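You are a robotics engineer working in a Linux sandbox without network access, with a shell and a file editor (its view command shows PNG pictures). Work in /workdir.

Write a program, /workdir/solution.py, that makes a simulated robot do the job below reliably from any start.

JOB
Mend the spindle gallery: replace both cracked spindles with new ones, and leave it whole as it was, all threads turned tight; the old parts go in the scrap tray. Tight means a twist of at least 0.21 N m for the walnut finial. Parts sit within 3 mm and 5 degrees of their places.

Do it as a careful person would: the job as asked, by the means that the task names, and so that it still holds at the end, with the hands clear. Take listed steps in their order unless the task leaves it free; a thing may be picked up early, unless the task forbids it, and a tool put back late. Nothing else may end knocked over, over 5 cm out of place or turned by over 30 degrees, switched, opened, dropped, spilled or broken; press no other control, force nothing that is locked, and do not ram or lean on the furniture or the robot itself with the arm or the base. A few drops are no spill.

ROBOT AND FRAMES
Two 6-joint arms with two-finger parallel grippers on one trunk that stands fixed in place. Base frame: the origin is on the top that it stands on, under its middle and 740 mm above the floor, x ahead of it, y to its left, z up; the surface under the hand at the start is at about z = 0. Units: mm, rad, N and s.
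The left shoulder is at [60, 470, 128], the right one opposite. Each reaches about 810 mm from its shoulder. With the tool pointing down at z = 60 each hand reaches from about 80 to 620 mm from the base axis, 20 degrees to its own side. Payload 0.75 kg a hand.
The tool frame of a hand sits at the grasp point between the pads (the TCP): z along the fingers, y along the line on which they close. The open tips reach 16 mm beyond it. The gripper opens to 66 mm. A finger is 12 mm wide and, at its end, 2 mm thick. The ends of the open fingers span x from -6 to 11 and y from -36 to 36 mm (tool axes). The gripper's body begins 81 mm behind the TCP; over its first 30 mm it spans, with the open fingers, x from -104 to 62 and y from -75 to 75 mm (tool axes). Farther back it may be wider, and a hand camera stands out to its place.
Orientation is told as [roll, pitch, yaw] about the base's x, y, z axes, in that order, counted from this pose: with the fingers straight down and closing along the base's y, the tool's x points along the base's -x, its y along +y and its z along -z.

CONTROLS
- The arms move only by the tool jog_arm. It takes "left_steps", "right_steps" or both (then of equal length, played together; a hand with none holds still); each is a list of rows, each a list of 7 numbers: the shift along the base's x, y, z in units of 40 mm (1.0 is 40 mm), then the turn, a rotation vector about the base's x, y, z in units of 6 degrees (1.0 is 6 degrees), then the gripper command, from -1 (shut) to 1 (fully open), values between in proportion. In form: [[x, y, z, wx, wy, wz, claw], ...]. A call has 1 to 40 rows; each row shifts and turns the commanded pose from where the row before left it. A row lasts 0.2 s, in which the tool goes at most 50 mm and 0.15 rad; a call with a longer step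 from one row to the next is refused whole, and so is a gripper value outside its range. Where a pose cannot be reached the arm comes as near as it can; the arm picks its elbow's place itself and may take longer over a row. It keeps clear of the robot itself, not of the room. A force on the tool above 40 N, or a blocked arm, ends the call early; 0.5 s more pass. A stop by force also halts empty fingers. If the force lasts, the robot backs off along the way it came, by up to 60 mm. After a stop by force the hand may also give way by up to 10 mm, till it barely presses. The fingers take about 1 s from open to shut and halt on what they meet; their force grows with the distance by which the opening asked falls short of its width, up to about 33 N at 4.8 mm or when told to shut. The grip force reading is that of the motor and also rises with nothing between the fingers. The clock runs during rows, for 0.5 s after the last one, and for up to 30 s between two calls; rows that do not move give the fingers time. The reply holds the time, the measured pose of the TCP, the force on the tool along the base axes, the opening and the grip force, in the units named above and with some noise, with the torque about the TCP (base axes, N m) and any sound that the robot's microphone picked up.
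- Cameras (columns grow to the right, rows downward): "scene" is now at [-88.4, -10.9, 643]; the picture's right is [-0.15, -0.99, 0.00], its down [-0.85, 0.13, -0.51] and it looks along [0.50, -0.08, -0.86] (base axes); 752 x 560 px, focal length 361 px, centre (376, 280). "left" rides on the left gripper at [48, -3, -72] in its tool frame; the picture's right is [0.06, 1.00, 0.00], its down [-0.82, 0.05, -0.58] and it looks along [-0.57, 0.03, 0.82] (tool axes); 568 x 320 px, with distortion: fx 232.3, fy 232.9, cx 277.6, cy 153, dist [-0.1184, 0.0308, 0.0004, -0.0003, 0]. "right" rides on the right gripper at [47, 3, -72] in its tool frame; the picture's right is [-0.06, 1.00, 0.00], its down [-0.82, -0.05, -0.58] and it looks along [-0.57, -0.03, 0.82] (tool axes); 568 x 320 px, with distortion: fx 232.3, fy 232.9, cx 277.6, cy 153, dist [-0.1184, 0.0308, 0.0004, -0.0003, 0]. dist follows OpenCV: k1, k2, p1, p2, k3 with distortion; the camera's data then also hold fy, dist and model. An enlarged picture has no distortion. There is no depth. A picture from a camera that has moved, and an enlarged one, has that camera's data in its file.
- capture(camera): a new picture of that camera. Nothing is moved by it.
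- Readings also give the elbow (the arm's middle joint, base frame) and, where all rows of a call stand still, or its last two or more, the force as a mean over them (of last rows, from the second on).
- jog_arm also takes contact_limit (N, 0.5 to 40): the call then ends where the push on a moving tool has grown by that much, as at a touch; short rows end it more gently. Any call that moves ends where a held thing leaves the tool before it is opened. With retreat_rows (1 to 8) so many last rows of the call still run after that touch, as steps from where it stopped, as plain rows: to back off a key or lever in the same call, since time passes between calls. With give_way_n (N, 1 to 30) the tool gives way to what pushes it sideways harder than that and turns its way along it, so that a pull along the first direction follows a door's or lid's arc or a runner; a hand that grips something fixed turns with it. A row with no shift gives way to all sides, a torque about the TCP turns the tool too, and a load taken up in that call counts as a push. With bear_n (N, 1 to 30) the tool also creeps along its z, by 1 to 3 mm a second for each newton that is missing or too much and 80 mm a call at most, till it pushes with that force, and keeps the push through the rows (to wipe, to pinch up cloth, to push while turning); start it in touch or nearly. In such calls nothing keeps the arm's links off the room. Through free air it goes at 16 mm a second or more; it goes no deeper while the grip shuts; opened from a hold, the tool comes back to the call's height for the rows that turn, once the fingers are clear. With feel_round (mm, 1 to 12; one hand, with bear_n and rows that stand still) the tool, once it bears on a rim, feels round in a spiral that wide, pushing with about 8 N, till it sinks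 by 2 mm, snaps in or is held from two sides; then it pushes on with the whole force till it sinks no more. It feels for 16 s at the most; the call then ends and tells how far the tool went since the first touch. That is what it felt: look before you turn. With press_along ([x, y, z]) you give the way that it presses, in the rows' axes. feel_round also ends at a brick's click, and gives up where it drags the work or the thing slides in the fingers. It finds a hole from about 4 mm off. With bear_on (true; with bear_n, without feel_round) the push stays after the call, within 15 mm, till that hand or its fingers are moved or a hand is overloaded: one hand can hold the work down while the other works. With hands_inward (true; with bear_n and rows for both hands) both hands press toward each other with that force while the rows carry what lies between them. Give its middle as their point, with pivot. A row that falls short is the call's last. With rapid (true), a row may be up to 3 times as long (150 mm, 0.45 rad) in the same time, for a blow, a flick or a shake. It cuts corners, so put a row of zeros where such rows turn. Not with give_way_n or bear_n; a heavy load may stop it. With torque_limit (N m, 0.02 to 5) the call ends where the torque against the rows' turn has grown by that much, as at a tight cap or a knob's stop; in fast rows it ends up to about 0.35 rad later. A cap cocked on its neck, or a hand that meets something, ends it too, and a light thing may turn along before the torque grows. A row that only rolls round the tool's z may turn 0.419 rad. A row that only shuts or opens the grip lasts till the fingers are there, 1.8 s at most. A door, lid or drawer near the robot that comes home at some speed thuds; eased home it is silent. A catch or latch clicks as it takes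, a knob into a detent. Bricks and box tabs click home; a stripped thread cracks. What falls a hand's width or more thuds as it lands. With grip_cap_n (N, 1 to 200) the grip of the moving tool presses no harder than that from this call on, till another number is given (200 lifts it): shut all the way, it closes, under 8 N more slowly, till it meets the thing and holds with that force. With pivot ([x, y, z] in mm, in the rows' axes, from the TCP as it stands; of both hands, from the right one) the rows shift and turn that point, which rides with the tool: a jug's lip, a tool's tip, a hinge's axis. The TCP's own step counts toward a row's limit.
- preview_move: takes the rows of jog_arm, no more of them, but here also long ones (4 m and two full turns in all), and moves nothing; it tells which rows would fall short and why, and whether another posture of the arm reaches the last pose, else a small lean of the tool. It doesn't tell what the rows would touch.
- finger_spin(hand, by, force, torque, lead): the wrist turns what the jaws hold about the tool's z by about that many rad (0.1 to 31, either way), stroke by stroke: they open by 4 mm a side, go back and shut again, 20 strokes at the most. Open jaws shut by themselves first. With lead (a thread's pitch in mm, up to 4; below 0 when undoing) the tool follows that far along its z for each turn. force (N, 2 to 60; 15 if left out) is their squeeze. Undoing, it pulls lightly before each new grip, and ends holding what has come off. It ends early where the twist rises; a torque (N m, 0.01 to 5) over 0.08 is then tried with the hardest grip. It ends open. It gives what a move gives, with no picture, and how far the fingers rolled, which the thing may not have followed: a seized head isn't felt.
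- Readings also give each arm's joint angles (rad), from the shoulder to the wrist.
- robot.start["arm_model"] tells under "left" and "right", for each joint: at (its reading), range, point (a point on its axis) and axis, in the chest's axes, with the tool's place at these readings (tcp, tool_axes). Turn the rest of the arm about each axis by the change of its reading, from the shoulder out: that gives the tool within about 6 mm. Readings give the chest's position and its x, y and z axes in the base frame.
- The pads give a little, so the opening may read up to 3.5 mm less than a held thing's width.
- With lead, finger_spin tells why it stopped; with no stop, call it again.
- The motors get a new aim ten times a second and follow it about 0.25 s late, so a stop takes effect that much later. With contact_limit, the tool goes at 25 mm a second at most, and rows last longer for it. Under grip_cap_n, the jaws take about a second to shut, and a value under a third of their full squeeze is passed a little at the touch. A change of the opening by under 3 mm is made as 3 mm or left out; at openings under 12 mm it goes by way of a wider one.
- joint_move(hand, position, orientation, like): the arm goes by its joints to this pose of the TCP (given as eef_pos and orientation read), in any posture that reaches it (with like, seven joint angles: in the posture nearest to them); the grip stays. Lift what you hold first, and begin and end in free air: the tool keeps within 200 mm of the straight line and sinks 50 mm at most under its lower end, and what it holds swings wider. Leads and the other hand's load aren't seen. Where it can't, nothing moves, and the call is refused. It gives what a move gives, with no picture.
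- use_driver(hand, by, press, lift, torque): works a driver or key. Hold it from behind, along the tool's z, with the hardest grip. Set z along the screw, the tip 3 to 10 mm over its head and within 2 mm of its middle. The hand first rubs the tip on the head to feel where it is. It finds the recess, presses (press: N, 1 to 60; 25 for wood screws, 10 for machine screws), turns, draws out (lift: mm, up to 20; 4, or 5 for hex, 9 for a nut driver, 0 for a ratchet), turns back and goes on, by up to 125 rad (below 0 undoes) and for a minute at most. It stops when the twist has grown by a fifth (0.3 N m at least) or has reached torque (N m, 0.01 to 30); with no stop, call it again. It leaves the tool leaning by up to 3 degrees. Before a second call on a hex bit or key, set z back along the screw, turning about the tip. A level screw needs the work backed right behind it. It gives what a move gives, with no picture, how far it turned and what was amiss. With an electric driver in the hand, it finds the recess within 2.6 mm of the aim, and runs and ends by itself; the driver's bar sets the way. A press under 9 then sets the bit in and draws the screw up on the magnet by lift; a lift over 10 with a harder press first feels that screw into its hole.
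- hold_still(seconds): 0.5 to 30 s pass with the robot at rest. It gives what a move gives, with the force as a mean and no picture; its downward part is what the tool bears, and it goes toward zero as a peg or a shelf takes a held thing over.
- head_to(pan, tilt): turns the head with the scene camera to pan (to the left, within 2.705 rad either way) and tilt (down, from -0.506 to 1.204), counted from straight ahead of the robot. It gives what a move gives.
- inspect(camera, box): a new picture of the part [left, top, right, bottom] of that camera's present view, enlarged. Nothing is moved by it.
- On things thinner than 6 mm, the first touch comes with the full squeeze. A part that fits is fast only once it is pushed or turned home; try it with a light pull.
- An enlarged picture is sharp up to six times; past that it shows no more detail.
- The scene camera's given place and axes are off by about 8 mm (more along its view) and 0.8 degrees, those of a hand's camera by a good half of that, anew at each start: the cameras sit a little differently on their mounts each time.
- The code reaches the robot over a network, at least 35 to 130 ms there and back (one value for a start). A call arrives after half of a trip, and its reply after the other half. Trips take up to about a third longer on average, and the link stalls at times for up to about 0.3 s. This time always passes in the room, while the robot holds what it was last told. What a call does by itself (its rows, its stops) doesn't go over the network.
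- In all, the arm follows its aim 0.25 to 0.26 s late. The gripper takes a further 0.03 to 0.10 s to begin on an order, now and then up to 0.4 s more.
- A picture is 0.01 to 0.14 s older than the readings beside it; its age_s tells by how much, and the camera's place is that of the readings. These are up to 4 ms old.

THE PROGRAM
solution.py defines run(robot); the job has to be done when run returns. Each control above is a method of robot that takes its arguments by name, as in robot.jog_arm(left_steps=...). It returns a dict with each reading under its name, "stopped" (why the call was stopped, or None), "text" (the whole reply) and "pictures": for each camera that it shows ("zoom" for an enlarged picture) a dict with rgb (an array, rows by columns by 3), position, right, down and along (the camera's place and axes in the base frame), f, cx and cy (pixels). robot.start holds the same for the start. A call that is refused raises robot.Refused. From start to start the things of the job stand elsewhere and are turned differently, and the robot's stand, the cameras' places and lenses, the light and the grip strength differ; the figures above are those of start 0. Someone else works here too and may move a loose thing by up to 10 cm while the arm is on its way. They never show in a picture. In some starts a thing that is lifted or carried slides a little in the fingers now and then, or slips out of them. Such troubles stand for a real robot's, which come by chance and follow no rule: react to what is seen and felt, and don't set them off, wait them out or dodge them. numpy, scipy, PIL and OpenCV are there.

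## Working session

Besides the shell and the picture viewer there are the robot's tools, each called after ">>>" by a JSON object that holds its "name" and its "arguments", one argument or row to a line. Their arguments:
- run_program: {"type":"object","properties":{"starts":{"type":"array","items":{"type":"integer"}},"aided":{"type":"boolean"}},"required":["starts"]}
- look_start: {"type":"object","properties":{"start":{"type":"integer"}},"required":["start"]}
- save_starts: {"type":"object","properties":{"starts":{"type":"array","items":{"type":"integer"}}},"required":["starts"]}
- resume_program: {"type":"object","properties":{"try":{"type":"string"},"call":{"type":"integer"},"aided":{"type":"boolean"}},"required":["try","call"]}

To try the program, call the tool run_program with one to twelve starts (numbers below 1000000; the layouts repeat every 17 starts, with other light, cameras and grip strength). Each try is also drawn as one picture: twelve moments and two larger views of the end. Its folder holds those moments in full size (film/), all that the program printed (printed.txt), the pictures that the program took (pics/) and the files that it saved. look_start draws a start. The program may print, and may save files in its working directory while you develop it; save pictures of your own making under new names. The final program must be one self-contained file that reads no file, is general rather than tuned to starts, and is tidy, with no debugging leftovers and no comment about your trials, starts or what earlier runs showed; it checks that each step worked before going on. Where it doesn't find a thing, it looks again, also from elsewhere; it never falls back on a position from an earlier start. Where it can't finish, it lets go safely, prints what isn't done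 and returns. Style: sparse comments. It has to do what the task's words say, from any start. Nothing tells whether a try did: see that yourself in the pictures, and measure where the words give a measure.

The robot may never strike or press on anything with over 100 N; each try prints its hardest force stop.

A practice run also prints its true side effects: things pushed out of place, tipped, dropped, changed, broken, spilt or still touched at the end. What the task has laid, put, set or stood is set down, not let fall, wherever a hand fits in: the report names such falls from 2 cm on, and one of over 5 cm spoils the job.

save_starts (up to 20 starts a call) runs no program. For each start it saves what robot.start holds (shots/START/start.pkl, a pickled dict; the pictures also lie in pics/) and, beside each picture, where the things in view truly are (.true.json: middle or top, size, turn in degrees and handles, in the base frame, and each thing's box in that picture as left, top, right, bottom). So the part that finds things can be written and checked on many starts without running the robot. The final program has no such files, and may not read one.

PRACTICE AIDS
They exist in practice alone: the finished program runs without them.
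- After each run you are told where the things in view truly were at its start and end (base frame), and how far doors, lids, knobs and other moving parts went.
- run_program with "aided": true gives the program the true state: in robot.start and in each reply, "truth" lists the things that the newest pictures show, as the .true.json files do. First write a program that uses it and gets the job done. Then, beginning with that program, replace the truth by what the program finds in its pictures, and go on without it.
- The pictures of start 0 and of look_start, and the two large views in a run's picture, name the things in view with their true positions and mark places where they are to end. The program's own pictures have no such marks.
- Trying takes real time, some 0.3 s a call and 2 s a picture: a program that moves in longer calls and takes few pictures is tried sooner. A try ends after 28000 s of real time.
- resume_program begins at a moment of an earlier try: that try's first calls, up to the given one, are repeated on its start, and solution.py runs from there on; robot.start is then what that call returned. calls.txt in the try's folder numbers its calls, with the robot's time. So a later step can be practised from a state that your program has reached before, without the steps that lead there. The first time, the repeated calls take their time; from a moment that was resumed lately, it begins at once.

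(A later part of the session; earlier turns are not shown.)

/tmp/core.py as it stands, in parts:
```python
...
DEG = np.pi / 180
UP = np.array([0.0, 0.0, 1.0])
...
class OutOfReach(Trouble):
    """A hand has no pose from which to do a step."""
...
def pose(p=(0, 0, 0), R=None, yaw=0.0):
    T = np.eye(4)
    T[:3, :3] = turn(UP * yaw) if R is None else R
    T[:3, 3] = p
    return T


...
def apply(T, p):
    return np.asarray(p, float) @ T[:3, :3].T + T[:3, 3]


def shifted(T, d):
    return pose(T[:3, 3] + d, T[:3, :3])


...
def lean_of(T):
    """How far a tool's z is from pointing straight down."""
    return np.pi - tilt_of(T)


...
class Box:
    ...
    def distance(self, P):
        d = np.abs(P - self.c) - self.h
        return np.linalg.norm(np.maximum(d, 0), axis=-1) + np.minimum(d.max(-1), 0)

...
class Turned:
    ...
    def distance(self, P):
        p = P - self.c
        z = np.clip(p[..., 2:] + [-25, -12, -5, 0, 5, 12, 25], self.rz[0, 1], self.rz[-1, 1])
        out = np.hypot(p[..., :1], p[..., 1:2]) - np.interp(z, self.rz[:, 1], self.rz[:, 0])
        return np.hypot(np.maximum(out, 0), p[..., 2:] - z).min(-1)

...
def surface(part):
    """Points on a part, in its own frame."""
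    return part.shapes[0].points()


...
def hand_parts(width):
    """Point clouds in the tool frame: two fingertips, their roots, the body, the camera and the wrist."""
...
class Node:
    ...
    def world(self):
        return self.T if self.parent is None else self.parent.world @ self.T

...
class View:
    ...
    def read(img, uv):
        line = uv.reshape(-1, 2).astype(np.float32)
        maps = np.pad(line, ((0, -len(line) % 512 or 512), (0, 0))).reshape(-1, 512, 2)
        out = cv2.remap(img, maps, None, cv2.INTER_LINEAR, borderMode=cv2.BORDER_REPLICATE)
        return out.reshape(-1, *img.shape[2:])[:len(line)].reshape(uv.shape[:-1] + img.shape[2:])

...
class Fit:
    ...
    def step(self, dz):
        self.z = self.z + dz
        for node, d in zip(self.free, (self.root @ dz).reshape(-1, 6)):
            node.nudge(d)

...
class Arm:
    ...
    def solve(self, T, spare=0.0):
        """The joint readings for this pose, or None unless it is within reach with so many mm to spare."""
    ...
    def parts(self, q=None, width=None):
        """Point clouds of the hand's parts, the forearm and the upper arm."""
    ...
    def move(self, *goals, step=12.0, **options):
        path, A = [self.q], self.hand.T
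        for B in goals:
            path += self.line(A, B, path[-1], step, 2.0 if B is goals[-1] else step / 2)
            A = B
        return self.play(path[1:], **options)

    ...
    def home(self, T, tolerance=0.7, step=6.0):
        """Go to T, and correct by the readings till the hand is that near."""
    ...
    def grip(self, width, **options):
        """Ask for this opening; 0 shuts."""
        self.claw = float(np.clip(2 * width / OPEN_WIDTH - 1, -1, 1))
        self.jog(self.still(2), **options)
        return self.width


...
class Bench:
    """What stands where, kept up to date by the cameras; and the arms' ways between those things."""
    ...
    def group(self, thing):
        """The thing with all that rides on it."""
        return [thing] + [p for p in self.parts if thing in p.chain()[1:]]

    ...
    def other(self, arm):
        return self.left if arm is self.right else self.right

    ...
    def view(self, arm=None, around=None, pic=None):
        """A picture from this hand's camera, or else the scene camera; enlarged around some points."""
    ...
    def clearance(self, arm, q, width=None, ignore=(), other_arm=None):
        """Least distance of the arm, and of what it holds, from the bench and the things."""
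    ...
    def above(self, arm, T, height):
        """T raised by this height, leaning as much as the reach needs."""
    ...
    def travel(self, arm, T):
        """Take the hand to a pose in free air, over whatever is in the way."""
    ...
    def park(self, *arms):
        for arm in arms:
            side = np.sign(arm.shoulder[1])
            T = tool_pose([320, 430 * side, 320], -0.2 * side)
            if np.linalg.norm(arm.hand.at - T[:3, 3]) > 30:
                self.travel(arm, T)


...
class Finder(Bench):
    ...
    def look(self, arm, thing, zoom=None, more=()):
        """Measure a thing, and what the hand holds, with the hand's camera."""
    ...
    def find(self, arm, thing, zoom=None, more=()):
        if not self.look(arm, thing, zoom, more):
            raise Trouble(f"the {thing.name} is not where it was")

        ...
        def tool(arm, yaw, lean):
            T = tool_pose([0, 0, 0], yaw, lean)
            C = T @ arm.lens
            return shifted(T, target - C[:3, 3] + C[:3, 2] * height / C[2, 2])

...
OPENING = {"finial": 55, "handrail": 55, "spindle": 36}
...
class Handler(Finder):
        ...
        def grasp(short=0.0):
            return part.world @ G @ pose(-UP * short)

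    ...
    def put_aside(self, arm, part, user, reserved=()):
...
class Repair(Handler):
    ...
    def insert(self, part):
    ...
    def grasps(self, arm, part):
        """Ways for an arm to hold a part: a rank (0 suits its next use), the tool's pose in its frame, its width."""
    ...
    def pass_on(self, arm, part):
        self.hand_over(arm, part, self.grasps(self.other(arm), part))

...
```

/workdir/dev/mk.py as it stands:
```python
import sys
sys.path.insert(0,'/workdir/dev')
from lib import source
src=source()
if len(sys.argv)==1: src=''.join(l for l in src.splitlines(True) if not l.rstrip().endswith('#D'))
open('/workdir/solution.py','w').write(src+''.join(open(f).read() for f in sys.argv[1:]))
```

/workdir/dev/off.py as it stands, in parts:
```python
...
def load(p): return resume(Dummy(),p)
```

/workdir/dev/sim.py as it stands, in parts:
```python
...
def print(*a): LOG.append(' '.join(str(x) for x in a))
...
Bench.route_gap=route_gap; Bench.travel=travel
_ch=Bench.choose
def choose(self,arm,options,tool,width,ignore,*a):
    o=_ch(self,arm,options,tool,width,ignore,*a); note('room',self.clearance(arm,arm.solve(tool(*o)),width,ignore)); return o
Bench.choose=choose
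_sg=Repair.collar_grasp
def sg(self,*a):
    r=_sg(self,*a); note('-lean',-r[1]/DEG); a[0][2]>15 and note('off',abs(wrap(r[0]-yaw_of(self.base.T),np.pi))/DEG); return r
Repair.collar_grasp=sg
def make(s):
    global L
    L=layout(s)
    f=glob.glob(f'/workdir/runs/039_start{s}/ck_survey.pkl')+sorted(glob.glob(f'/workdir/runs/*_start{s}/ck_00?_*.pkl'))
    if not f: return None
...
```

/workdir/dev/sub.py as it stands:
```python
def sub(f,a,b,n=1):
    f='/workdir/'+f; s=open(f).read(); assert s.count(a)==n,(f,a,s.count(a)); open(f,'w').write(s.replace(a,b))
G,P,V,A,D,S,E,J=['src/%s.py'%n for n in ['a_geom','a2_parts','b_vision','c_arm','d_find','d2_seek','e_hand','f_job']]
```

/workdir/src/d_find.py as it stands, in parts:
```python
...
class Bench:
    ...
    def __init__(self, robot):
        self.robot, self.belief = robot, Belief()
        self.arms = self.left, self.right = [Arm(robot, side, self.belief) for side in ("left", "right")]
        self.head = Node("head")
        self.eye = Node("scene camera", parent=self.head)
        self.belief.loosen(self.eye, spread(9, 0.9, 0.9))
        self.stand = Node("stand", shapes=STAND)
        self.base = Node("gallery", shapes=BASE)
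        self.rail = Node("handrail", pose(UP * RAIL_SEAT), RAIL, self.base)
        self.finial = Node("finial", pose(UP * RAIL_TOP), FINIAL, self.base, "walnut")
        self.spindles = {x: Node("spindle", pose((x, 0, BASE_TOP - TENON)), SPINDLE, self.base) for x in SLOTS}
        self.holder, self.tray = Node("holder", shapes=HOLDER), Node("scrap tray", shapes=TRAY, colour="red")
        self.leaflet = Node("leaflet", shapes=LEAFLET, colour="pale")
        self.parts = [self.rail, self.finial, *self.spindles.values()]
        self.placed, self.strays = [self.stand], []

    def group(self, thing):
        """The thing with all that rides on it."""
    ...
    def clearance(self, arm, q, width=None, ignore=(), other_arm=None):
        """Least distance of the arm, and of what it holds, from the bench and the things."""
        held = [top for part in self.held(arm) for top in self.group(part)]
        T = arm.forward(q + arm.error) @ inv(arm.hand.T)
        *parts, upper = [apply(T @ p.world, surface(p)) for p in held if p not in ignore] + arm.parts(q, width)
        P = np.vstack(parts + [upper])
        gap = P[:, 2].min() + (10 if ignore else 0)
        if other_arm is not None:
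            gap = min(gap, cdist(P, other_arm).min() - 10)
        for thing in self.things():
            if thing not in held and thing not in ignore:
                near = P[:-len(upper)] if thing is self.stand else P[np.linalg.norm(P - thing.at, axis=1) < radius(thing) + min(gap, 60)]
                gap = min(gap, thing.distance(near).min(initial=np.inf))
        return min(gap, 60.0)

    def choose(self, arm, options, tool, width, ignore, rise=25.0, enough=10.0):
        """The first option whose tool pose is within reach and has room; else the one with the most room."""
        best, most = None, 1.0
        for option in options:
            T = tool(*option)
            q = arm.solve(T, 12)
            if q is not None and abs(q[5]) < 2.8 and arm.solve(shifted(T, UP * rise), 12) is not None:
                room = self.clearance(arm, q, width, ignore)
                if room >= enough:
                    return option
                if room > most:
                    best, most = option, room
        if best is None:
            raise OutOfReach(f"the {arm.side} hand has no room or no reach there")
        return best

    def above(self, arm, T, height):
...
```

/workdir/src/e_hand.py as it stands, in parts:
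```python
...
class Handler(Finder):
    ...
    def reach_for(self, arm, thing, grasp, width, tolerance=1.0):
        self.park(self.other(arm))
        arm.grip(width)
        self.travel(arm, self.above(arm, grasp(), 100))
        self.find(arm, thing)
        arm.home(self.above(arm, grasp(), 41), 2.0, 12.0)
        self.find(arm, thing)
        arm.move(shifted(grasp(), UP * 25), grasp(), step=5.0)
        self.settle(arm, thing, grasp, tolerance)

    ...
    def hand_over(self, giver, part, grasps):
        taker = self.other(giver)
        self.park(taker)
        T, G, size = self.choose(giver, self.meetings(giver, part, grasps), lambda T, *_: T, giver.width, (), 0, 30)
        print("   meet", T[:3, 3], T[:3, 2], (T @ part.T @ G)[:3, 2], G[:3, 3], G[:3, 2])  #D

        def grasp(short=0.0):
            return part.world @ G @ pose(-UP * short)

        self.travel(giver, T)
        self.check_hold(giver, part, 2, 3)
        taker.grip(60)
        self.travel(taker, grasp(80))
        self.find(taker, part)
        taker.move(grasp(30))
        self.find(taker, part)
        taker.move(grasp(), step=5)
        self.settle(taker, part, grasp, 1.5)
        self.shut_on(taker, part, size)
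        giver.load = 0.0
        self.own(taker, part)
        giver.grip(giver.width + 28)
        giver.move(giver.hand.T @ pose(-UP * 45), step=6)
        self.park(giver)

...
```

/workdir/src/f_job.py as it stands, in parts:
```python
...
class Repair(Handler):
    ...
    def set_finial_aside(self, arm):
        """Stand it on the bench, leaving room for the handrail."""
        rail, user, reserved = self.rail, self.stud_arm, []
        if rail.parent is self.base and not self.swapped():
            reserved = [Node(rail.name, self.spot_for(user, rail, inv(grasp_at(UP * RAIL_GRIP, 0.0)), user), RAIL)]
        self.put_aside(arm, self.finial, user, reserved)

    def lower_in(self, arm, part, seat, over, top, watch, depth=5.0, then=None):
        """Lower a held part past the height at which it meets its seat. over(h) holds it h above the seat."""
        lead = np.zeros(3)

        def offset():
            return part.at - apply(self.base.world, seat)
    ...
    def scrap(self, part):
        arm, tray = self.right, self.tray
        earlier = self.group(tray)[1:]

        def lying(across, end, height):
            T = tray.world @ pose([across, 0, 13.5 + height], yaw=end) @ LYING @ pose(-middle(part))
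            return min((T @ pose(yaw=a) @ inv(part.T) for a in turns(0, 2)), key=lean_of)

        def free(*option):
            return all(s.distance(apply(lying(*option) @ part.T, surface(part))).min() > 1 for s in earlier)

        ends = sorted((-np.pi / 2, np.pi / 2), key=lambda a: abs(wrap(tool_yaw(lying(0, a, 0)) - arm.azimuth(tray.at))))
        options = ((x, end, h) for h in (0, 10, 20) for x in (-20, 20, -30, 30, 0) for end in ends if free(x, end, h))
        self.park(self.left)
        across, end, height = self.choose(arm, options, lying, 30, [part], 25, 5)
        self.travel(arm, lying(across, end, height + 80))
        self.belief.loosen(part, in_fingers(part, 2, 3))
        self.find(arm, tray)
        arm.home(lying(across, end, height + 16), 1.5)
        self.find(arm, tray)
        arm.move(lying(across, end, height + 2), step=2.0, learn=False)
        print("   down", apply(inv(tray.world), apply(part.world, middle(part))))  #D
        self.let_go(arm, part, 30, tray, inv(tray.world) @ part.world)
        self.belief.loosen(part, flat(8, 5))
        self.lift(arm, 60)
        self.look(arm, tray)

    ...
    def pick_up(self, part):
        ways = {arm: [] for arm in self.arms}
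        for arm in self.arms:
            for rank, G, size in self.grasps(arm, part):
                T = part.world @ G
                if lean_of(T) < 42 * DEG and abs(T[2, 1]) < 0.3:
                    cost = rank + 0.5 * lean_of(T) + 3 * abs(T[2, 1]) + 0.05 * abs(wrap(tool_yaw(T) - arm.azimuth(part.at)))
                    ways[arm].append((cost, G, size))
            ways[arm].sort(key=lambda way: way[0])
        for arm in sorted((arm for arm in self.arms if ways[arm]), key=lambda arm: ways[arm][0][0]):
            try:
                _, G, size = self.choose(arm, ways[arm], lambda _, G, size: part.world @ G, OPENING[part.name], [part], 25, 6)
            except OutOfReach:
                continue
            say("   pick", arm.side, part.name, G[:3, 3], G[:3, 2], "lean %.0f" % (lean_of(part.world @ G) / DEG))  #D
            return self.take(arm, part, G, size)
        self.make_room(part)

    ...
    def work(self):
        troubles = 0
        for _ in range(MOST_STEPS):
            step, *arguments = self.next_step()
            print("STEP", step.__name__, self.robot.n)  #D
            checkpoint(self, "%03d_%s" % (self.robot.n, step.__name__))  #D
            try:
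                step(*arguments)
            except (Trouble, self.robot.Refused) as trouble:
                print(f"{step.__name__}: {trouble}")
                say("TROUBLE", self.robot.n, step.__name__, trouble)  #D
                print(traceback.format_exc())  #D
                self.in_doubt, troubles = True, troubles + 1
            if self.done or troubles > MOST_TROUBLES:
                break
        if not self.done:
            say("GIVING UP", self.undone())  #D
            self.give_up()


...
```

```bash
cd /workdir; ls runs | tail -8; grep -n -B12 -A3 "TROUBLE" runs/051_start6/log.txt | grep -v "File\|\^\^\|Traceback" | cut -c1-260 | sed -n 20,75p
```

```text
050_start5
050_start6
051_start1
051_start2
051_start4
051_start6
051_start7
051_start8
258-  fit 81 ['left '] spindle 43/0.91 z 0.4
259-   agree spin 43/0.91
260-  fit 82 ['left '] spindle 68/0.94 z 0.4
261-   agree spin 68/0.94
262-  fit 83 ['left '] spindle 100/0.97 z 0.5
263-   agree spin 100/0.97
264- #242 jog_arm {} [ 92.7 185.5  17.3] F[1.1 0.  8.4] M[-0.22 -0.2   0.11] w34.6 g0 t561 | stopped in row 5 (left hand): the force on the tool passed its limit at 42 N (the readings are from after the stop); the commanded pose is now the measured one | []
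265-pick_up: the left hand was stopped: stopped in row 5 (left hand): the force on the tool passed its limit at 42 N (the readings are from after the stop); the commanded pose is now the measured one
266:TROUBLE 242 pick_up the left hand was stopped: stopped in row 5 (left hand): the force on the tool passed its limit at 42 N (the readings are from after the stop); the commanded pose is now the measured one
269-    step(*arguments)
--
295-  fit 90 ['scenez'] spindle 102/0.98 z 0.1
296-STEP pick_up 251
297-CHECKPOINT 251_pick_up call 251
298-   pick left spindle [-7.39 -1.98 16.49] [ 0.81  0.22 -0.54] lean 24
299-  fit 91 ['left '] spindle 41/0.93 z 0.1
300-   agree spin 41/0.93
301-  fit 92 ['left '] spindle 74/0.95 z 0.3
302-   agree spin 74/0.95
303-  fit 93 ['left '] spindle 101/0.96 z 0.7
304-   agree spin 101/0.96
305- #261 jog_arm {} [ 93.1 186.5  17.6] F[0.3 3.8 7.7] M[-0.28 -0.19  0.09] w35.0 g0 t609 | stopped in row 5 (left hand): the force on the tool passed its limit at 40 N (the readings are from after the stop); the commanded pose is now the measured one | []
306-pick_up: the left hand was stopped: stopped in row 5 (left hand): the force on the tool passed its limit at 40 N (the readings are from after the stop); the commanded pose is now the measured one
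307:TROUBLE 261 pick_up the left hand was stopped: stopped in row 5 (left hand): the force on the tool passed its limit at 40 N (the readings are from after the stop); the commanded pose is now the measured one
310-    step(*arguments)
--
336-  fit 100 ['scenez'] spindle 102/0.98 z 0.1
337-STEP pick_up 270
338-CHECKPOINT 270_pick_up call 270
339-   pick left spindle [-7.39 -1.98 16.49] [ 0.81  0.22 -0.54] lean 24
340-  fit 101 ['left '] spindle 42/0.89 z 0.1
341-   agree spin 42/0.89
342-  fit 102 ['left '] spindle 73/0.94 z 0.3
343-   agree spin 73/0.94
344-  fit 103 ['left '] spindle 96/0.92 z 0.4
345-   agree spin 96/0.92
346- #281 jog_arm {} [ 92.7 185.7  17.3] F[1.  1.5 8.1] M[-0.23 -0.21  0.12] w34.6 g0 t659 | stopped in row 4 (left hand): the force on the tool passed its limit at 40 N (the readings are from after the stop); the commanded pose is now the measured one | []
347-pick_up: the left hand was stopped: stopped in row 4 (left hand): the force on the tool passed its limit at 40 N (the readings are from after the stop); the commanded pose is now the measured one
348:TROUBLE 281 pick_up the left hand was stopped: stopped in row 4 (left hand): the force on the tool passed its limit at 40 N (the readings are from after the stop); the commanded pose is now the measured one
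351-    step(*arguments)
--
377-  fit 110 ['scenez'] spindle 102/0.98 z 0.1
378-STEP pick_up 290
379-CHECKPOINT 290_pick_up call 290
380-   pick left spindle [-7.39 -1.98 16.49] [ 0.81  0.22 -0.54] lean 24
381-  fit 111 ['left '] spindle 44/0.94 z 0.1
382-   agree spin 44/0.94
383-  fit 112 ['left '] spindle 74/0.95 z 0.4
384-   agree spin 74/0.95
385-  fit 113 ['left '] spindle 96/0.93 z 0.5
386-   agree spin 96/0.93
387- #300 jog_arm {} [ 93.6 185.1  17.2] F[1.4 1.6 8. ] M[-0.23 -0.23  0.1 ] w34.6 g0 t707 | stopped in row 5 (left hand): the force on the tool passed its limit at 40 N (the readings are from after the stop); the commanded pose is now the measured one | []
388-pick_up: the left hand was stopped: stopped in row 5 (left hand): the force on the tool passed its limit at 40 N (the readings are from after the stop); the commanded pose is now the measured one
389:TROUBLE 300 pick_up the left hand was stopped: stopped in row 5 (left hand): the force on the tool passed its limit at 40 N (the readings are from after the stop); the commanded pose is now the measured one
392-    step(*arguments)
--
```

```bash
cd /workdir; cat dev/off.py | head -30; cat > /tmp/t.py <<'E'
import sys; sys.path.insert(0,'/workdir/dev')
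import os; os.chdir('/workdir/dev')
from off import *
b=load('051_start6/ck_251_pick_up.pkl')
p=b.strays[0]; print(p.world, b.holder.world)
arm=b.left
for rank,G,size in b.grasps(arm,p):
    if np.linalg.norm(G[:3,3]-[-7.39,-1.98,16.49])<.1:
        T=p.world@G; q=arm.solve(T); print(T)
        for P in arm.parts(q,36): print(P[:,2].min().round(1), b.holder.distance(P).min().round(1))
E
python3 /tmp/t.py; sed -n 245,262p runs/051_start6/log.txt | cut -c1-200
```

```text
"""offline: from off import *; b=load('032_start0/ck_crash.pkl')"""
import sys; sys.path.insert(0,'/workdir/dev')
from lib import source
exec(source()+open('/workdir/dev/hooks.py').read())
class Dummy: n=0
def load(p): return resume(Dummy(),p)
[[  0.23  -0.32   0.92  78.71]
 [  0.12   0.95   0.31 185.13]
 [ -0.97   0.03   0.26   5.97]
 [  0.     0.     0.     1.  ]] [[  0.91  -0.41   0.   236.45]
 [  0.41   0.91  -0.   272.04]
 [ -0.     0.     1.    -0.  ]
 [  0.     0.     0.     1.  ]]
[[  0.85   0.37  -0.38  92.73]
 [  0.45  -0.88   0.13 187.43]
 [ -0.29  -0.28  -0.92  17.32]
 [  0.     0.     0.     1.  ]]
-5.6 52.7
5.2 54.1
22.1 48.5
38.0 52.8
52.6 47.0
43.7 22.2
110.8 100.3
155.5 136.8
196.4 236.0
   examined spindle True [132.14 202.71  20.75] [0.92 0.31 0.26] [ 0.24  0.12 -0.96]
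    TRUE oak spindle [160.0, 74.0, 78.0] -54.0 0
    TRUE oak spindle [164.0, 266.0, 70.0] -67.0 0
    TRUE oak spindle [210.0, 6.0, 78.0] -54.0 0
    TRUE oak spindle [131.0, 203.0, 21.0] -69.0 105
    TRUE oak spindle [283.0, -96.0, 78.0] -54.0 0
    TRUE oak spindle [308.0, -130.0, 78.0] -54.0 0
    TRUE cracked spindle [218.0, -321.0, 13.0] -78.0 90
    TRUE cracked spindle [209.0, -279.0, 13.0] 102.0 90
    TRUE spindle holder [237.0, 270.0, 11.0] -67.0 0
STEP pick_up 233
CHECKPOINT 233_pick_up call 233
   pick left spindle [-7.39 -1.98 16.49] [ 0.81  0.22 -0.54] lean 24
  fit 81 ['left '] spindle 43/0.91 z 0.4
   agree spin 43/0.91
  fit 82 ['left '] spindle 68/0.94 z 0.4
   agree spin 68/0.94
  fit 83 ['left '] spindle 100/0.97 z 0.5
```

```bash
cd /workdir; cp -r src src_v5; cat > /tmp/e.py <<'E'
import sys; sys.path.insert(0,'/workdir/dev')
from sub import *
sub(D,'''        gap = P[:, 2].min() + (10 if ignore else 0)
''','''        gap = P[:, 2].min()
        if ignore and gap > 0:  # at a grasp the fingertips may come right down to the bench
            gap += 10
''')
sub(D,'''        self.placed, self.strays = [self.stand], []
''','''        self.placed, self.strays = [self.stand], []
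        self.chosen, self.shunned = [], []
''')
sub(D,'''        """The first option whose tool pose is within reach and has room; else the one with the most room."""
        best, most = None, 1.0
''','''        """The first option whose tool pose is within reach, has room and has not failed; else the next best one."""
        best, most = None, 1.0
''')
sub(D,'''                if room >= enough:
                    return option
                if room > most:
                    best, most = option, room
        if best is None:
            raise OutOfReach(f"the {arm.side} hand has no room or no reach there")
        return best
''','''                if any(np.linalg.norm(T[:3, 3] - S[:3, 3]) < 12 and np.trace(T[:3, :3].T @ S[:3, :3]) > 2.85 for S in self.shunned):
                    room = min(room, 0.6 * enough)
                if room > most:
                    best, most = option, room
                if room >= enough:
                    break
        if best is None:
            raise OutOfReach(f"the {arm.side} hand has no room or no reach there")
        self.chosen.append(tool(*best))
        return best
''')
sub(J,'''            try:
                step(*arguments)
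''','''            self.chosen = []
            try:
                step(*arguments)
''')
sub(J,'''                self.in_doubt, troubles = True, troubles + 1
''','''                self.in_doubt, self.shunned, troubles = True, self.shunned + self.chosen, troubles + 1
''')
sub(E,'''        self.park(self.other(arm))
        arm.grip(width)
        self.travel(arm, self.above(arm, grasp(), 100))
        self.find(arm, thing)
        arm.home(self.above(arm, grasp(), 41), 2.0, 12.0)
        self.find(arm, thing)
        arm.move(shifted(grasp(), UP * 25), grasp(), step=5.0)
''','''        """Come down on a thing from above; on a stray one along the fingers, which keeps it in the camera's view."""
        def start(height):
            return shifted(grasp(), -height * grasp()[:3, 2] * [1, 1, 0] * (thing in self.strays))

        self.park(self.other(arm))
        arm.grip(width)
        self.travel(arm, self.above(arm, start(100), 100))
        self.find(arm, thing)
        arm.home(self.above(arm, start(41), 41), 2.0, 12.0)
        self.find(arm, thing)
        arm.move(shifted(start(25), UP * 25), grasp(), step=5.0)
''')
sub(E,'''        self.find(taker, part)
        taker.move(grasp(30))
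        self.find(taker, part)
''','''        self.look(taker, part)
        taker.move(grasp(30))
        self.look(taker, part)
''')
sub(J,'''        self.put_aside(arm, self.finial, user, reserved)
''','''        try:
            self.put_aside(arm, self.finial, user, reserved)
        except OutOfReach:
            if arm is user:
                raise
            self.pass_on(arm, self.finial)
''')
E
python3 /tmp/e.py; cat >> dev/hooks.py <<'E'
_resume4=resume
def resume(robot,path):
    b=_resume4(robot,path)
    if not hasattr(b,'chosen'): b.chosen,b.shunned=[],[]
    return b
E
cat dev/sim2.py | head -80
```

```text
"""kinematic recovery tests: python3 sim2.py seed0 seed1 [kinds]"""
src=open('/workdir/dev/sim.py').read().split("if __name__")[0]; exec(src)
_take=Handler.take
ST={}
def take(self,arm,part,G,size):
    _take(self,arm,part,G,size)
    kind='spare' if part in self.spares else part.name
    if kind==ST['kind'] and not ST.get('done'):
        ST['n']-=1
        if ST['n']>=0: return
        rng=ST['rng']; ST['done']=len(LOG); p0=part.at*[1,1,0]
        part.attach(None); self.belief.fix(part); arm.load=0; arm.claw=1; arm.width=50
        self.lift(arm,max(1,270-arm.hand.at[2])); self.park(*self.arms)
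        k=rng.integers(4)
        R=rolled(part,k*np.pi/2) if part is self.rail else LYING if part.name=='spindle' or k else pose()
        for _ in range(2000):
            T=pose(p0+rng.normal(0,60,3)*[1,1,0],yaw=rng.uniform(0,7))@on_bench(part,R); P=apply(T,surface(part))
            if min(t.distance(P).min() for t in self.things())>2 and P[:,0].min()>0: break
        part.T=T; self.placed=self.placed+[part]; self.strays=[part]; ST['desc']='k%d %s gap %.0f'%(k,apply(T,middle(part))[:2].round(),min(t.distance(P).min() for t in self.things() if t is not part))
        ST['part']=part
        if part in self.cracked: self.settle_stray(part)
Handler.take=take
_ns=Repair.next_step
def ns(self):
    s=_ns(self)
    if ST.get('done') and not self.strays and s[0].__name__ not in('pick_up','pass_on','put_aside','set_finial_aside') and ST.get('fin'): self.done=True; return (lambda:None),
    if ST.get('done') and s[0].__name__ in('scrap','insert','seat_rail','start_thread','put_aside','set_finial_aside'): ST['fin']=True
    return s
Repair.next_step=ns
a=sys.argv[1:]; kinds=a[2:] or ['finial','handrail','spindle','spare']
for seed in (range(int(a[0]),int(a[1])) if a[1]!='-' else map(int,a[0].split(','))):
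    rng=np.random.default_rng(seed); s=seed%17; ST.clear(); ST.update(rng=rng,kind=kinds[seed%len(kinds)],n=rng.integers(2)*(kinds[seed%len(kinds)]!='finial'))
    b=B[0]=make(s); LOG.clear(); W.clear(); t=time.time()
    try: b.work(); r='ok'
    except Exception as e: r='FAILED %s'%(str(e)[:130],)
    if r!='ok' and 'TROUBLE' not in r: r+=traceback.format_exc()[-600:]
    L2=LOG[ST.get('done',0):]
    builtins.print(seed,ST['kind'],ST.get('desc'),b.stud_arm.side[0],r,'%.0fs'%(time.time()-t),' '.join(l.split()[1][:9] if l.startswith('STEP') else l.split()[1][0].upper()+l.split()[-1] for l in L2 if l.startswith('STEP') or l.strip().startswith('pick ')),flush=True)
```

```bash
cd /workdir; cat > /tmp/e.py <<'E'
import sys; sys.path.insert(0,'/workdir/dev')
from sub import *
sub(J,'''        ways = {arm: [] for arm in self.arms}
''','''        ways, tips = {arm: [] for arm in self.arms}, np.vstack(hand_parts(OPENING[part.name])[:2])
''')
sub(J,'''                if lean_of(T) < 42 * DEG and abs(T[2, 1]) < 0.3:
''','''                sunk = max(0.0, 1 - apply(T, tips)[:, 2].min())
                if lean_of(T) < 42 * DEG and abs(T[2, 1]) < 0.3 and sunk < 4:
''')
sub(J,'''                    ways[arm].append((cost, G, size))
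''','''                    ways[arm].append((cost, G @ pose(-UP * sunk / np.cos(lean_of(T))), size))
''')
E
python3 /tmp/e.py; cd dev; (timeout 550 python3 sim2.py 0 20 > /tmp/s1.txt 2>&1 &) ; timeout 550 python3 sim2.py 20 40 > /tmp/s2.txt 2>&1; sleep 5; cat /tmp/s1.txt /tmp/s2.txt | cut -c1-220
```

```text
0 finial None r FAILED ('TROUBLE', 7, 'set_finial_aside', OutOfReach('the right hand has no room or no reach there')) 5s unscrew set_finia
1 handrail None r FAILED ('TROUBLE', 7, 'set_finial_aside', OutOfReach('the right hand has no room or no reach there')) 5s unscrew set_finia
2 spindle None l FAILED ('TROUBLE', 7, 'set_finial_aside', OutOfReach('the left hand has no room or no reach there')) 5s unscrew set_finia
3 spare None l FAILED ('TROUBLE', 7, 'set_finial_aside', OutOfReach('the left hand has no room or no reach there')) 5s unscrew set_finia
4 finial None l FAILED ('TROUBLE', 7, 'set_finial_aside', OutOfReach('the left hand has no room or no reach there')) 4s unscrew set_finia
5 handrail None l FAILED ('TROUBLE', 7, 'set_finial_aside', OutOfReach('the left hand has no room or no reach there')) 4s unscrew set_finia
6 spindle None r FAILED ('TROUBLE', 7, 'set_finial_aside', OutOfReach('the right hand has no room or no reach there')) 5s unscrew set_finia
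7 spare None l FAILED ('TROUBLE', 7, 'set_finial_aside', OutOfReach('the left hand has no room or no reach there')) 5s bring_wit unscrew set_finia
8 finial None l FAILED ('TROUBLE', 7, 'set_finial_aside', OutOfReach('the left hand has no room or no reach there')) 5s unscrew set_finia
9 handrail None r FAILED ('TROUBLE', 7, 'set_finial_aside', OutOfReach('the right hand has no room or no reach there')) 5s unscrew set_finia
10 spindle None r FAILED ('TROUBLE', 7, 'set_finial_aside', OutOfReach('the right hand has no room or no reach there')) 5s unscrew set_finia
11 spare None r FAILED ('TROUBLE', 7, 'set_finial_aside', OutOfReach('the right hand has no room or no reach there')) 5s unscrew set_finia
12 finial None l FAILED ('TROUBLE', 7, 'set_finial_aside', OutOfReach('the left hand has no room or no reach there')) 5s unscrew set_finia
13 handrail None l FAILED ('TROUBLE', 7, 'set_finial_aside', OutOfReach('the left hand has no room or no reach there')) 4s unscrew set_finia
14 spindle None l FAILED ('TROUBLE', 7, 'set_finial_aside', OutOfReach('the left hand has no room or no reach there')) 5s bring_wit unscrew set_finia
15 spare None l FAILED ('TROUBLE', 7, 'set_finial_aside', OutOfReach('the left hand has no room or no reach there')) 5s bring_wit unscrew set_finia
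16 finial None l FAILED ('TROUBLE', 7, 'set_finial_aside', OutOfReach('the left hand has no room or no reach there')) 4s unscrew set_finia
17 handrail None r FAILED ('TROUBLE', 7, 'set_finial_aside', OutOfReach('the right hand has no room or no reach there')) 5s unscrew set_finia
18 spindle None r FAILED ('TROUBLE', 7, 'set_finial_aside', OutOfReach('the right hand has no room or no reach there')) 5s unscrew set_finia
19 spare None l FAILED ('TROUBLE', 7, 'set_finial_aside', OutOfReach('the left hand has no room or no reach there')) 5s unscrew set_finia
20 finial None l FAILED ('TROUBLE', 7, 'set_finial_aside', OutOfReach('the left hand has no room or no reach there')) 5s unscrew set_finia
21 handrail None l FAILED ('TROUBLE', 7, 'set_finial_aside', OutOfReach('the left hand has no room or no reach there')) 4s unscrew set_finia
22 spindle None l FAILED ('TROUBLE', 7, 'set_finial_aside', OutOfReach('the left hand has no room or no reach there')) 4s unscrew set_finia
23 spare None r FAILED ('TROUBLE', 7, 'set_finial_aside', OutOfReach('the right hand has no room or no reach there')) 5s unscrew set_finia
24 finial None l FAILED ('TROUBLE', 7, 'set_finial_aside', OutOfReach('the left hand has no room or no reach there')) 5s bring_wit unscrew set_finia
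25 handrail None l FAILED ('TROUBLE', 7, 'set_finial_aside', OutOfReach('the left hand has no room or no reach there')) 5s unscrew set_finia
26 spindle None r FAILED ('TROUBLE', 7, 'set_finial_aside', OutOfReach('the right hand has no room or no reach there')) 5s unscrew set_finia
27 spare None r FAILED ('TROUBLE', 7, 'set_finial_aside', OutOfReach('the right hand has no room or no reach there')) 5s unscrew set_finia
28 finial None r FAILED ('TROUBLE', 7, 'set_finial_aside', OutOfReach('the right hand has no room or no reach there')) 5s unscrew set_finia
29 handrail None l FAILED ('TROUBLE', 7, 'set_finial_aside', OutOfReach('the left hand has no room or no reach there')) 5s unscrew set_finia
30 spindle None l FAILED ('TROUBLE', 7, 'set_finial_aside', OutOfReach('the left hand has no room or no reach there')) 4s unscrew set_finia
31 spare None l FAILED ('TROUBLE', 7, 'set_finial_aside', OutOfReach('the left hand has no room or no reach there')) 5s bring_wit unscrew set_finia
32 finial None l FAILED ('TROUBLE', 7, 'set_finial_aside', OutOfReach('the left hand has no room or no reach there')) 5s bring_wit unscrew set_finia
33 handrail None l FAILED ('TROUBLE', 7, 'set_finial_aside', OutOfReach('the left hand has no room or no reach there')) 4s unscrew set_finia
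34 spindle None r FAILED ('TROUBLE', 7, 'set_finial_aside', OutOfReach('the right hand has no room or no reach there')) 5s unscrew set_finia
35 spare None r FAILED ('TROUBLE', 7, 'set_finial_aside', OutOfReach('the right hand has no room or no reach there')) 5s unscrew set_finia
36 finial None l FAILED ('TROUBLE', 7, 'set_finial_aside', OutOfReach('the left hand has no room or no reach there')) 5s unscrew set_finia
37 handrail None l FAILED ('TROUBLE', 7, 'set_finial_aside', OutOfReach('the left hand has no room or no reach there')) 5s unscrew set_finia
38 spindle None l FAILED ('TROUBLE', 7, 'set_finial_aside', OutOfReach('the left hand has no room or no reach there')) 4s unscrew set_finia
39 spare None l FAILED ('TROUBLE', 7, 'set_finial_aside', OutOfReach('the left hand has no room or no reach there')) 4s unscrew set_finia
```

```bash
cd /workdir; cat > /tmp/e.py <<'E'
import sys; sys.path.insert(0,'/workdir/dev')
from sub import *
sub(D,'''        gap = P[:, 2].min()
        if ignore and gap > 0:  # at a grasp the fingertips may come right down to the bench
            gap += 10
''','''        gap = P[:, 2].min() + (10 if ignore else 0)
''')
E
python3 /tmp/e.py; cd dev; (timeout 550 python3 sim2.py 0 16 > /tmp/s1.txt 2>&1 &) ; timeout 550 python3 sim2.py 16 32 > /tmp/s2.txt 2>&1; sleep 20; cat /tmp/s1.txt /tmp/s2.txt | cut -c1-200
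```

```text
0 finial k2 [ 142. -152.] gap 125 r ok 20s pick_up R38 set_finia pick_up R0 <lambda>
1 handrail k2 [ 460. -123.] gap 13 r ok 13s pick_up R0 pass_on pass_on put_aside <lambda>
2 spindle k1 [318. -58.] gap 14 l ok 13s pick_up R18 scrap <lambda>
3 spare k0 [131. 179.] gap 31 l ok 18s pick_up L18 pass_on pass_on insert <lambda>
4 finial k3 [360. 440.] gap 58 l ok 18s pick_up L20 set_finia pick_up L38 set_finia pick_up L0 <lambda>
5 handrail k3 [213. 116.] gap 11 l ok 11s pick_up R0 pass_on seat_rail pick_up L0 <lambda>
6 spindle k2 [278. 101.] gap 7 r ok 9s pick_up L0 pass_on scrap <lambda>
7 spare k2 [170. 279.] gap 3 l ok 13s pick_up L0 pass_on pass_on insert <lambda>
8 finial k1 [499. 333.] gap 28 l ok 13s pick_up L38 set_finia pick_up L0 <lambda>
9 handrail k3 [ 240. -135.] gap 10 r ok 8s pick_up L34 pass_on put_aside <lambda>
10 spindle k3 [152. -69.] gap 28 r ok 9s pick_up R33 scrap <lambda>
11 spare k0 [220. 336.] gap 9 r FAILED ('TROUBLE', 7, 'pick_up', Trouble('neither hand can get at the spindle')) 9s pick_up
12 finial k1 [493. 345.] gap 28 l ok 12s pick_up L38 set_finia pick_up L0 <lambda>
13 handrail k3 [152. 219.] gap 5 l ok 12s pick_up L0 pass_on pass_on seat_rail pick_up L0 <lambda>
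14 spindle k3 [94. 14.] gap 22 l FAILED ('TROUBLE', 7, 'pick_up', Trouble('neither hand can get at the spindle')) 8s pick_up ts pick_up
15 spare k2 [192. 338.] gap 20 l ok 13s pick_up L0 pass_on pass_on insert <lambda>
16 finial k2 [418. 142.] gap 27 l ok 18s pick_up L38 set_finia pick_up L0 <lambda>
17 handrail k3 [ 171. -210.] gap 8 r ok 19s pick_up R0 pass_on pass_on seat_rail pick_up R0 <lambda>
18 spindle k1 [235. -30.] gap 13 r ok 13s pick_up R0 scrap <lambda>
19 spare k1 [121. 280.] gap 9 l ok 16s pick_up L0 pass_on pass_on insert <lambda>
20 finial k1 [582. 414.] gap 190 l ok 19s pick_up L38 set_finia pick_up L0 <lambda>
21 handrail k3 [290. -60.] gap 7 l ok 7s pick_up R18 pass_on put_aside <lambda>
22 spindle k1 [301. -49.] gap 10 l ok 8s pick_up R0 scrap <lambda>
23 spare k2 [274. 195.] gap 26 r ok 12s pick_up L0 pass_on pass_on insert <lambda>
24 finial k1 [181. 110.] gap 120 l ok 14s pick_up L0 set_finia pick_up L38 set_finia pick_up L0 <lambda>
25 handrail k0 [175. 133.] gap 27 l ok 12s pick_up L0 seat_rail pick_up L0 <lambda>
26 spindle k1 [167.  -2.] gap 29 r ok 10s pick_up R33 scrap <lambda>
27 spare k2 [ 62. 164.] gap 11 r ok 11s pick_up L33 pass_on pass_on insert <lambda>
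28 finial k3 [ 348. -144.] gap 56 r ok 15s pick_up R20 set_finia pick_up R20 set_finia pick_up R38 set_finia pick_up R0 <lambda>
29 handrail k0 [243. 130.] gap 9 l ok 12s pick_up L0 seat_rail pick_up L0 <lambda>
30 spindle k0 [413.  92.] gap 3 l FAILED ('TROUBLE', 7, 'scrap', OutOfReach('the right hand has no room or no reach there')) 5s pick_up R33 scrap
31 spare k3 [117. 247.] gap 17 l ok 11s pick_up L0 pass_on pass_on insert <lambda>
```

```bash
cd /workdir/dev; cat > /tmp/t.py <<'E'
import sys
sys.argv=['x','30','31']
s=open('/workdir/dev/sim2.py').read()
s=s.replace("a=sys.argv[1:]","""
_ch=Bench.choose
def ch(self,arm,options,tool,width,ignore,rise=25.,enough=10.):
    options=list(options)
    try: return _ch(self,arm,options,tool,width,ignore,rise,enough)
    except OutOfReach:
        if len(options)<40:
          for o in options:
            T=tool(*o); q=arm.solve(T,12); builtins.print(o,T[:3,3].round(),T[:3,2].round(2),q, q is not None and self.clearance(arm,q,width,ignore))
        raise
Bench.choose=ch
a=sys.argv[1:]""")
exec(s)
E
python3 /tmp/t.py | cut -c1-200 | head -24
```

```text
30 spindle None l FAILED maximum recursion depth exceededNoneType: None
 0s unscrew set_finia
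```

```bash
cd /workdir/dev; sed -i 's/_ch\b/_chq/g; s/def ch(/def chq(/; s/Bench.choose=ch$/Bench.choose=chq/' /tmp/t.py; python3 /tmp/t.py | cut -c1-200 | head -14
```

```text
(-20, -1.5707963267948966, 0) [ 209. -321.   23.] [ 0.51  0.18 -0.84] [ 1.18 -0.4   2.88 -1.05  0.49  1.76] 0.0
(-20, 1.5707963267948966, 0) [ 298. -291.   23.] [-0.51 -0.18 -0.84] [ 0.56  0.4   1.86  0.13  1.45 -2.96] 5.861597875472401
(20, -1.5707963267948966, 0) [ 222. -359.   23.] [ 0.51  0.18 -0.84] [ 0.9  -0.53  2.96 -0.95  0.37  1.41] 0.0
(20, 1.5707963267948966, 0) [ 311. -328.   23.] [-0.51 -0.18 -0.84] None False
(-30, -1.5707963267948966, 0) [ 206. -312.   23.] [ 0.51  0.18 -0.84] [ 1.23 -0.37  2.86 -1.06  0.51  1.81] -1.4006289284576496
(-30, 1.5707963267948966, 0) [ 295. -281.   23.] [-0.51 -0.18 -0.84] [ 0.59  0.4   1.85  0.14  1.45 -2.94] -1.3983169615172528
(30, -1.5707963267948966, 0) [ 226. -368.   23.] [ 0.51  0.18 -0.84] [ 0.81 -0.56  2.97 -0.89  0.33  1.27] -1.3993106824767665
(30, 1.5707963267948966, 0) [ 314. -338.   23.] [-0.51 -0.18 -0.84] None False
(0, -1.5707963267948966, 0) [ 216. -340.   23.] [ 0.51  0.18 -0.84] [ 1.06 -0.47  2.92 -1.03  0.44  1.62] 0.0
(0, 1.5707963267948966, 0) [ 304. -309.   23.] [-0.51 -0.18 -0.84] [ 0.51  0.39  1.88  0.1   1.44 -3.  ] 14.880580775934499
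(-20, -1.5707963267948966, 10) [ 209. -321.   33.] [ 0.51  0.18 -0.84] [ 1.18 -0.45  2.86 -0.95  0.53  1.63] 0.0
(-20, 1.5707963267948966, 10) [ 298. -291.   33.] [-0.51 -0.18 -0.84] [ 0.56  0.38  1.85  0.12  1.47 -2.96] 11.374995316820305
(20, -1.5707963267948966, 10) [ 222. -359.   33.] [ 0.51  0.18 -0.84] [ 0.9  -0.6   2.94 -0.8   0.42  1.25] 0.0
(20, 1.5707963267948966, 10) [ 311. -328.   33.] [-0.51 -0.18 -0.84] None False
```

```bash
cd /workdir; cat > /tmp/e.py <<'E'
import sys; sys.path.insert(0,'/workdir/dev')
from sub import *
sub(J,'''        earlier = self.group(tray)[1:]

''','''
''')
sub(J,'''            return all(s.distance(apply(lying(*option) @ part.T, surface(part))).min() > 1 for s in earlier)
''','''            P = apply(lying(*option) @ part.T, surface(part))
            return all(thing.distance(P).min() > 1 for thing in self.group(tray))
''')
sub(J,'''        options = ((x, end, h) for h in (0, 10, 20) for x in (-20, 20, -30, 30, 0) for end in ends if free(x, end, h))
''','''        ends += [end + swing for end in ends for swing in (0.4, -0.4)]
        options = ((x, end, h) for h in (0, 10, 20) for x in (-20, 20, -30, 30, 0) for end in ends if free(x, end, h))
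''')
E
python3 /tmp/e.py; grep -n "ends +=" -B3 -A4 src/f_job.py
```

```text
461-            return all(thing.distance(P).min() > 1 for thing in self.group(tray))
462-
463-        ends = sorted((-np.pi / 2, np.pi / 2), key=lambda a: abs(wrap(tool_yaw(lying(0, a, 0)) - arm.azimuth(tray.at))))
464:        ends += [end + swing for end in ends for swing in (0.4, -0.4)]
465-        options = ((x, end, h) for h in (0, 10, 20) for x in (-20, 20, -30, 30, 0) for end in ends if free(x, end, h))
466-        self.park(self.left)
467-        across, end, height = self.choose(arm, options, lying, 30, [part], 25, 5)
468-        self.travel(arm, lying(across, end, height + 80))
```

```bash
cd /workdir; cat > /tmp/e.py <<'E'
import sys; sys.path.insert(0,'/workdir/dev')
from sub import *
sub(J,'''        ends += [end + swing for end in ends for swing in (0.4, -0.4)]
        options = ((x, end, h) for h in (0, 10, 20) for x in (-20, 20, -30, 30, 0) for end in ends if free(x, end, h))
''','''        places = itertools.product((0, 10, 20), (0, 0.4, -0.4), (-20, 20, -30, 30, 0), ends)
        options = ((x, end + swing, height) for height, swing, x, end in places if free(x, end + swing, height))
''')
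E
python3 /tmp/e.py; cd dev; python3 sim2.py 30 31; cd ..; python3 dev/mk.py dev/hooks.py dev/drop.py
```

```text
30 spindle k0 [413.  92.] gap 3 l ok 6s pick_up R33 scrap <lambda>
```

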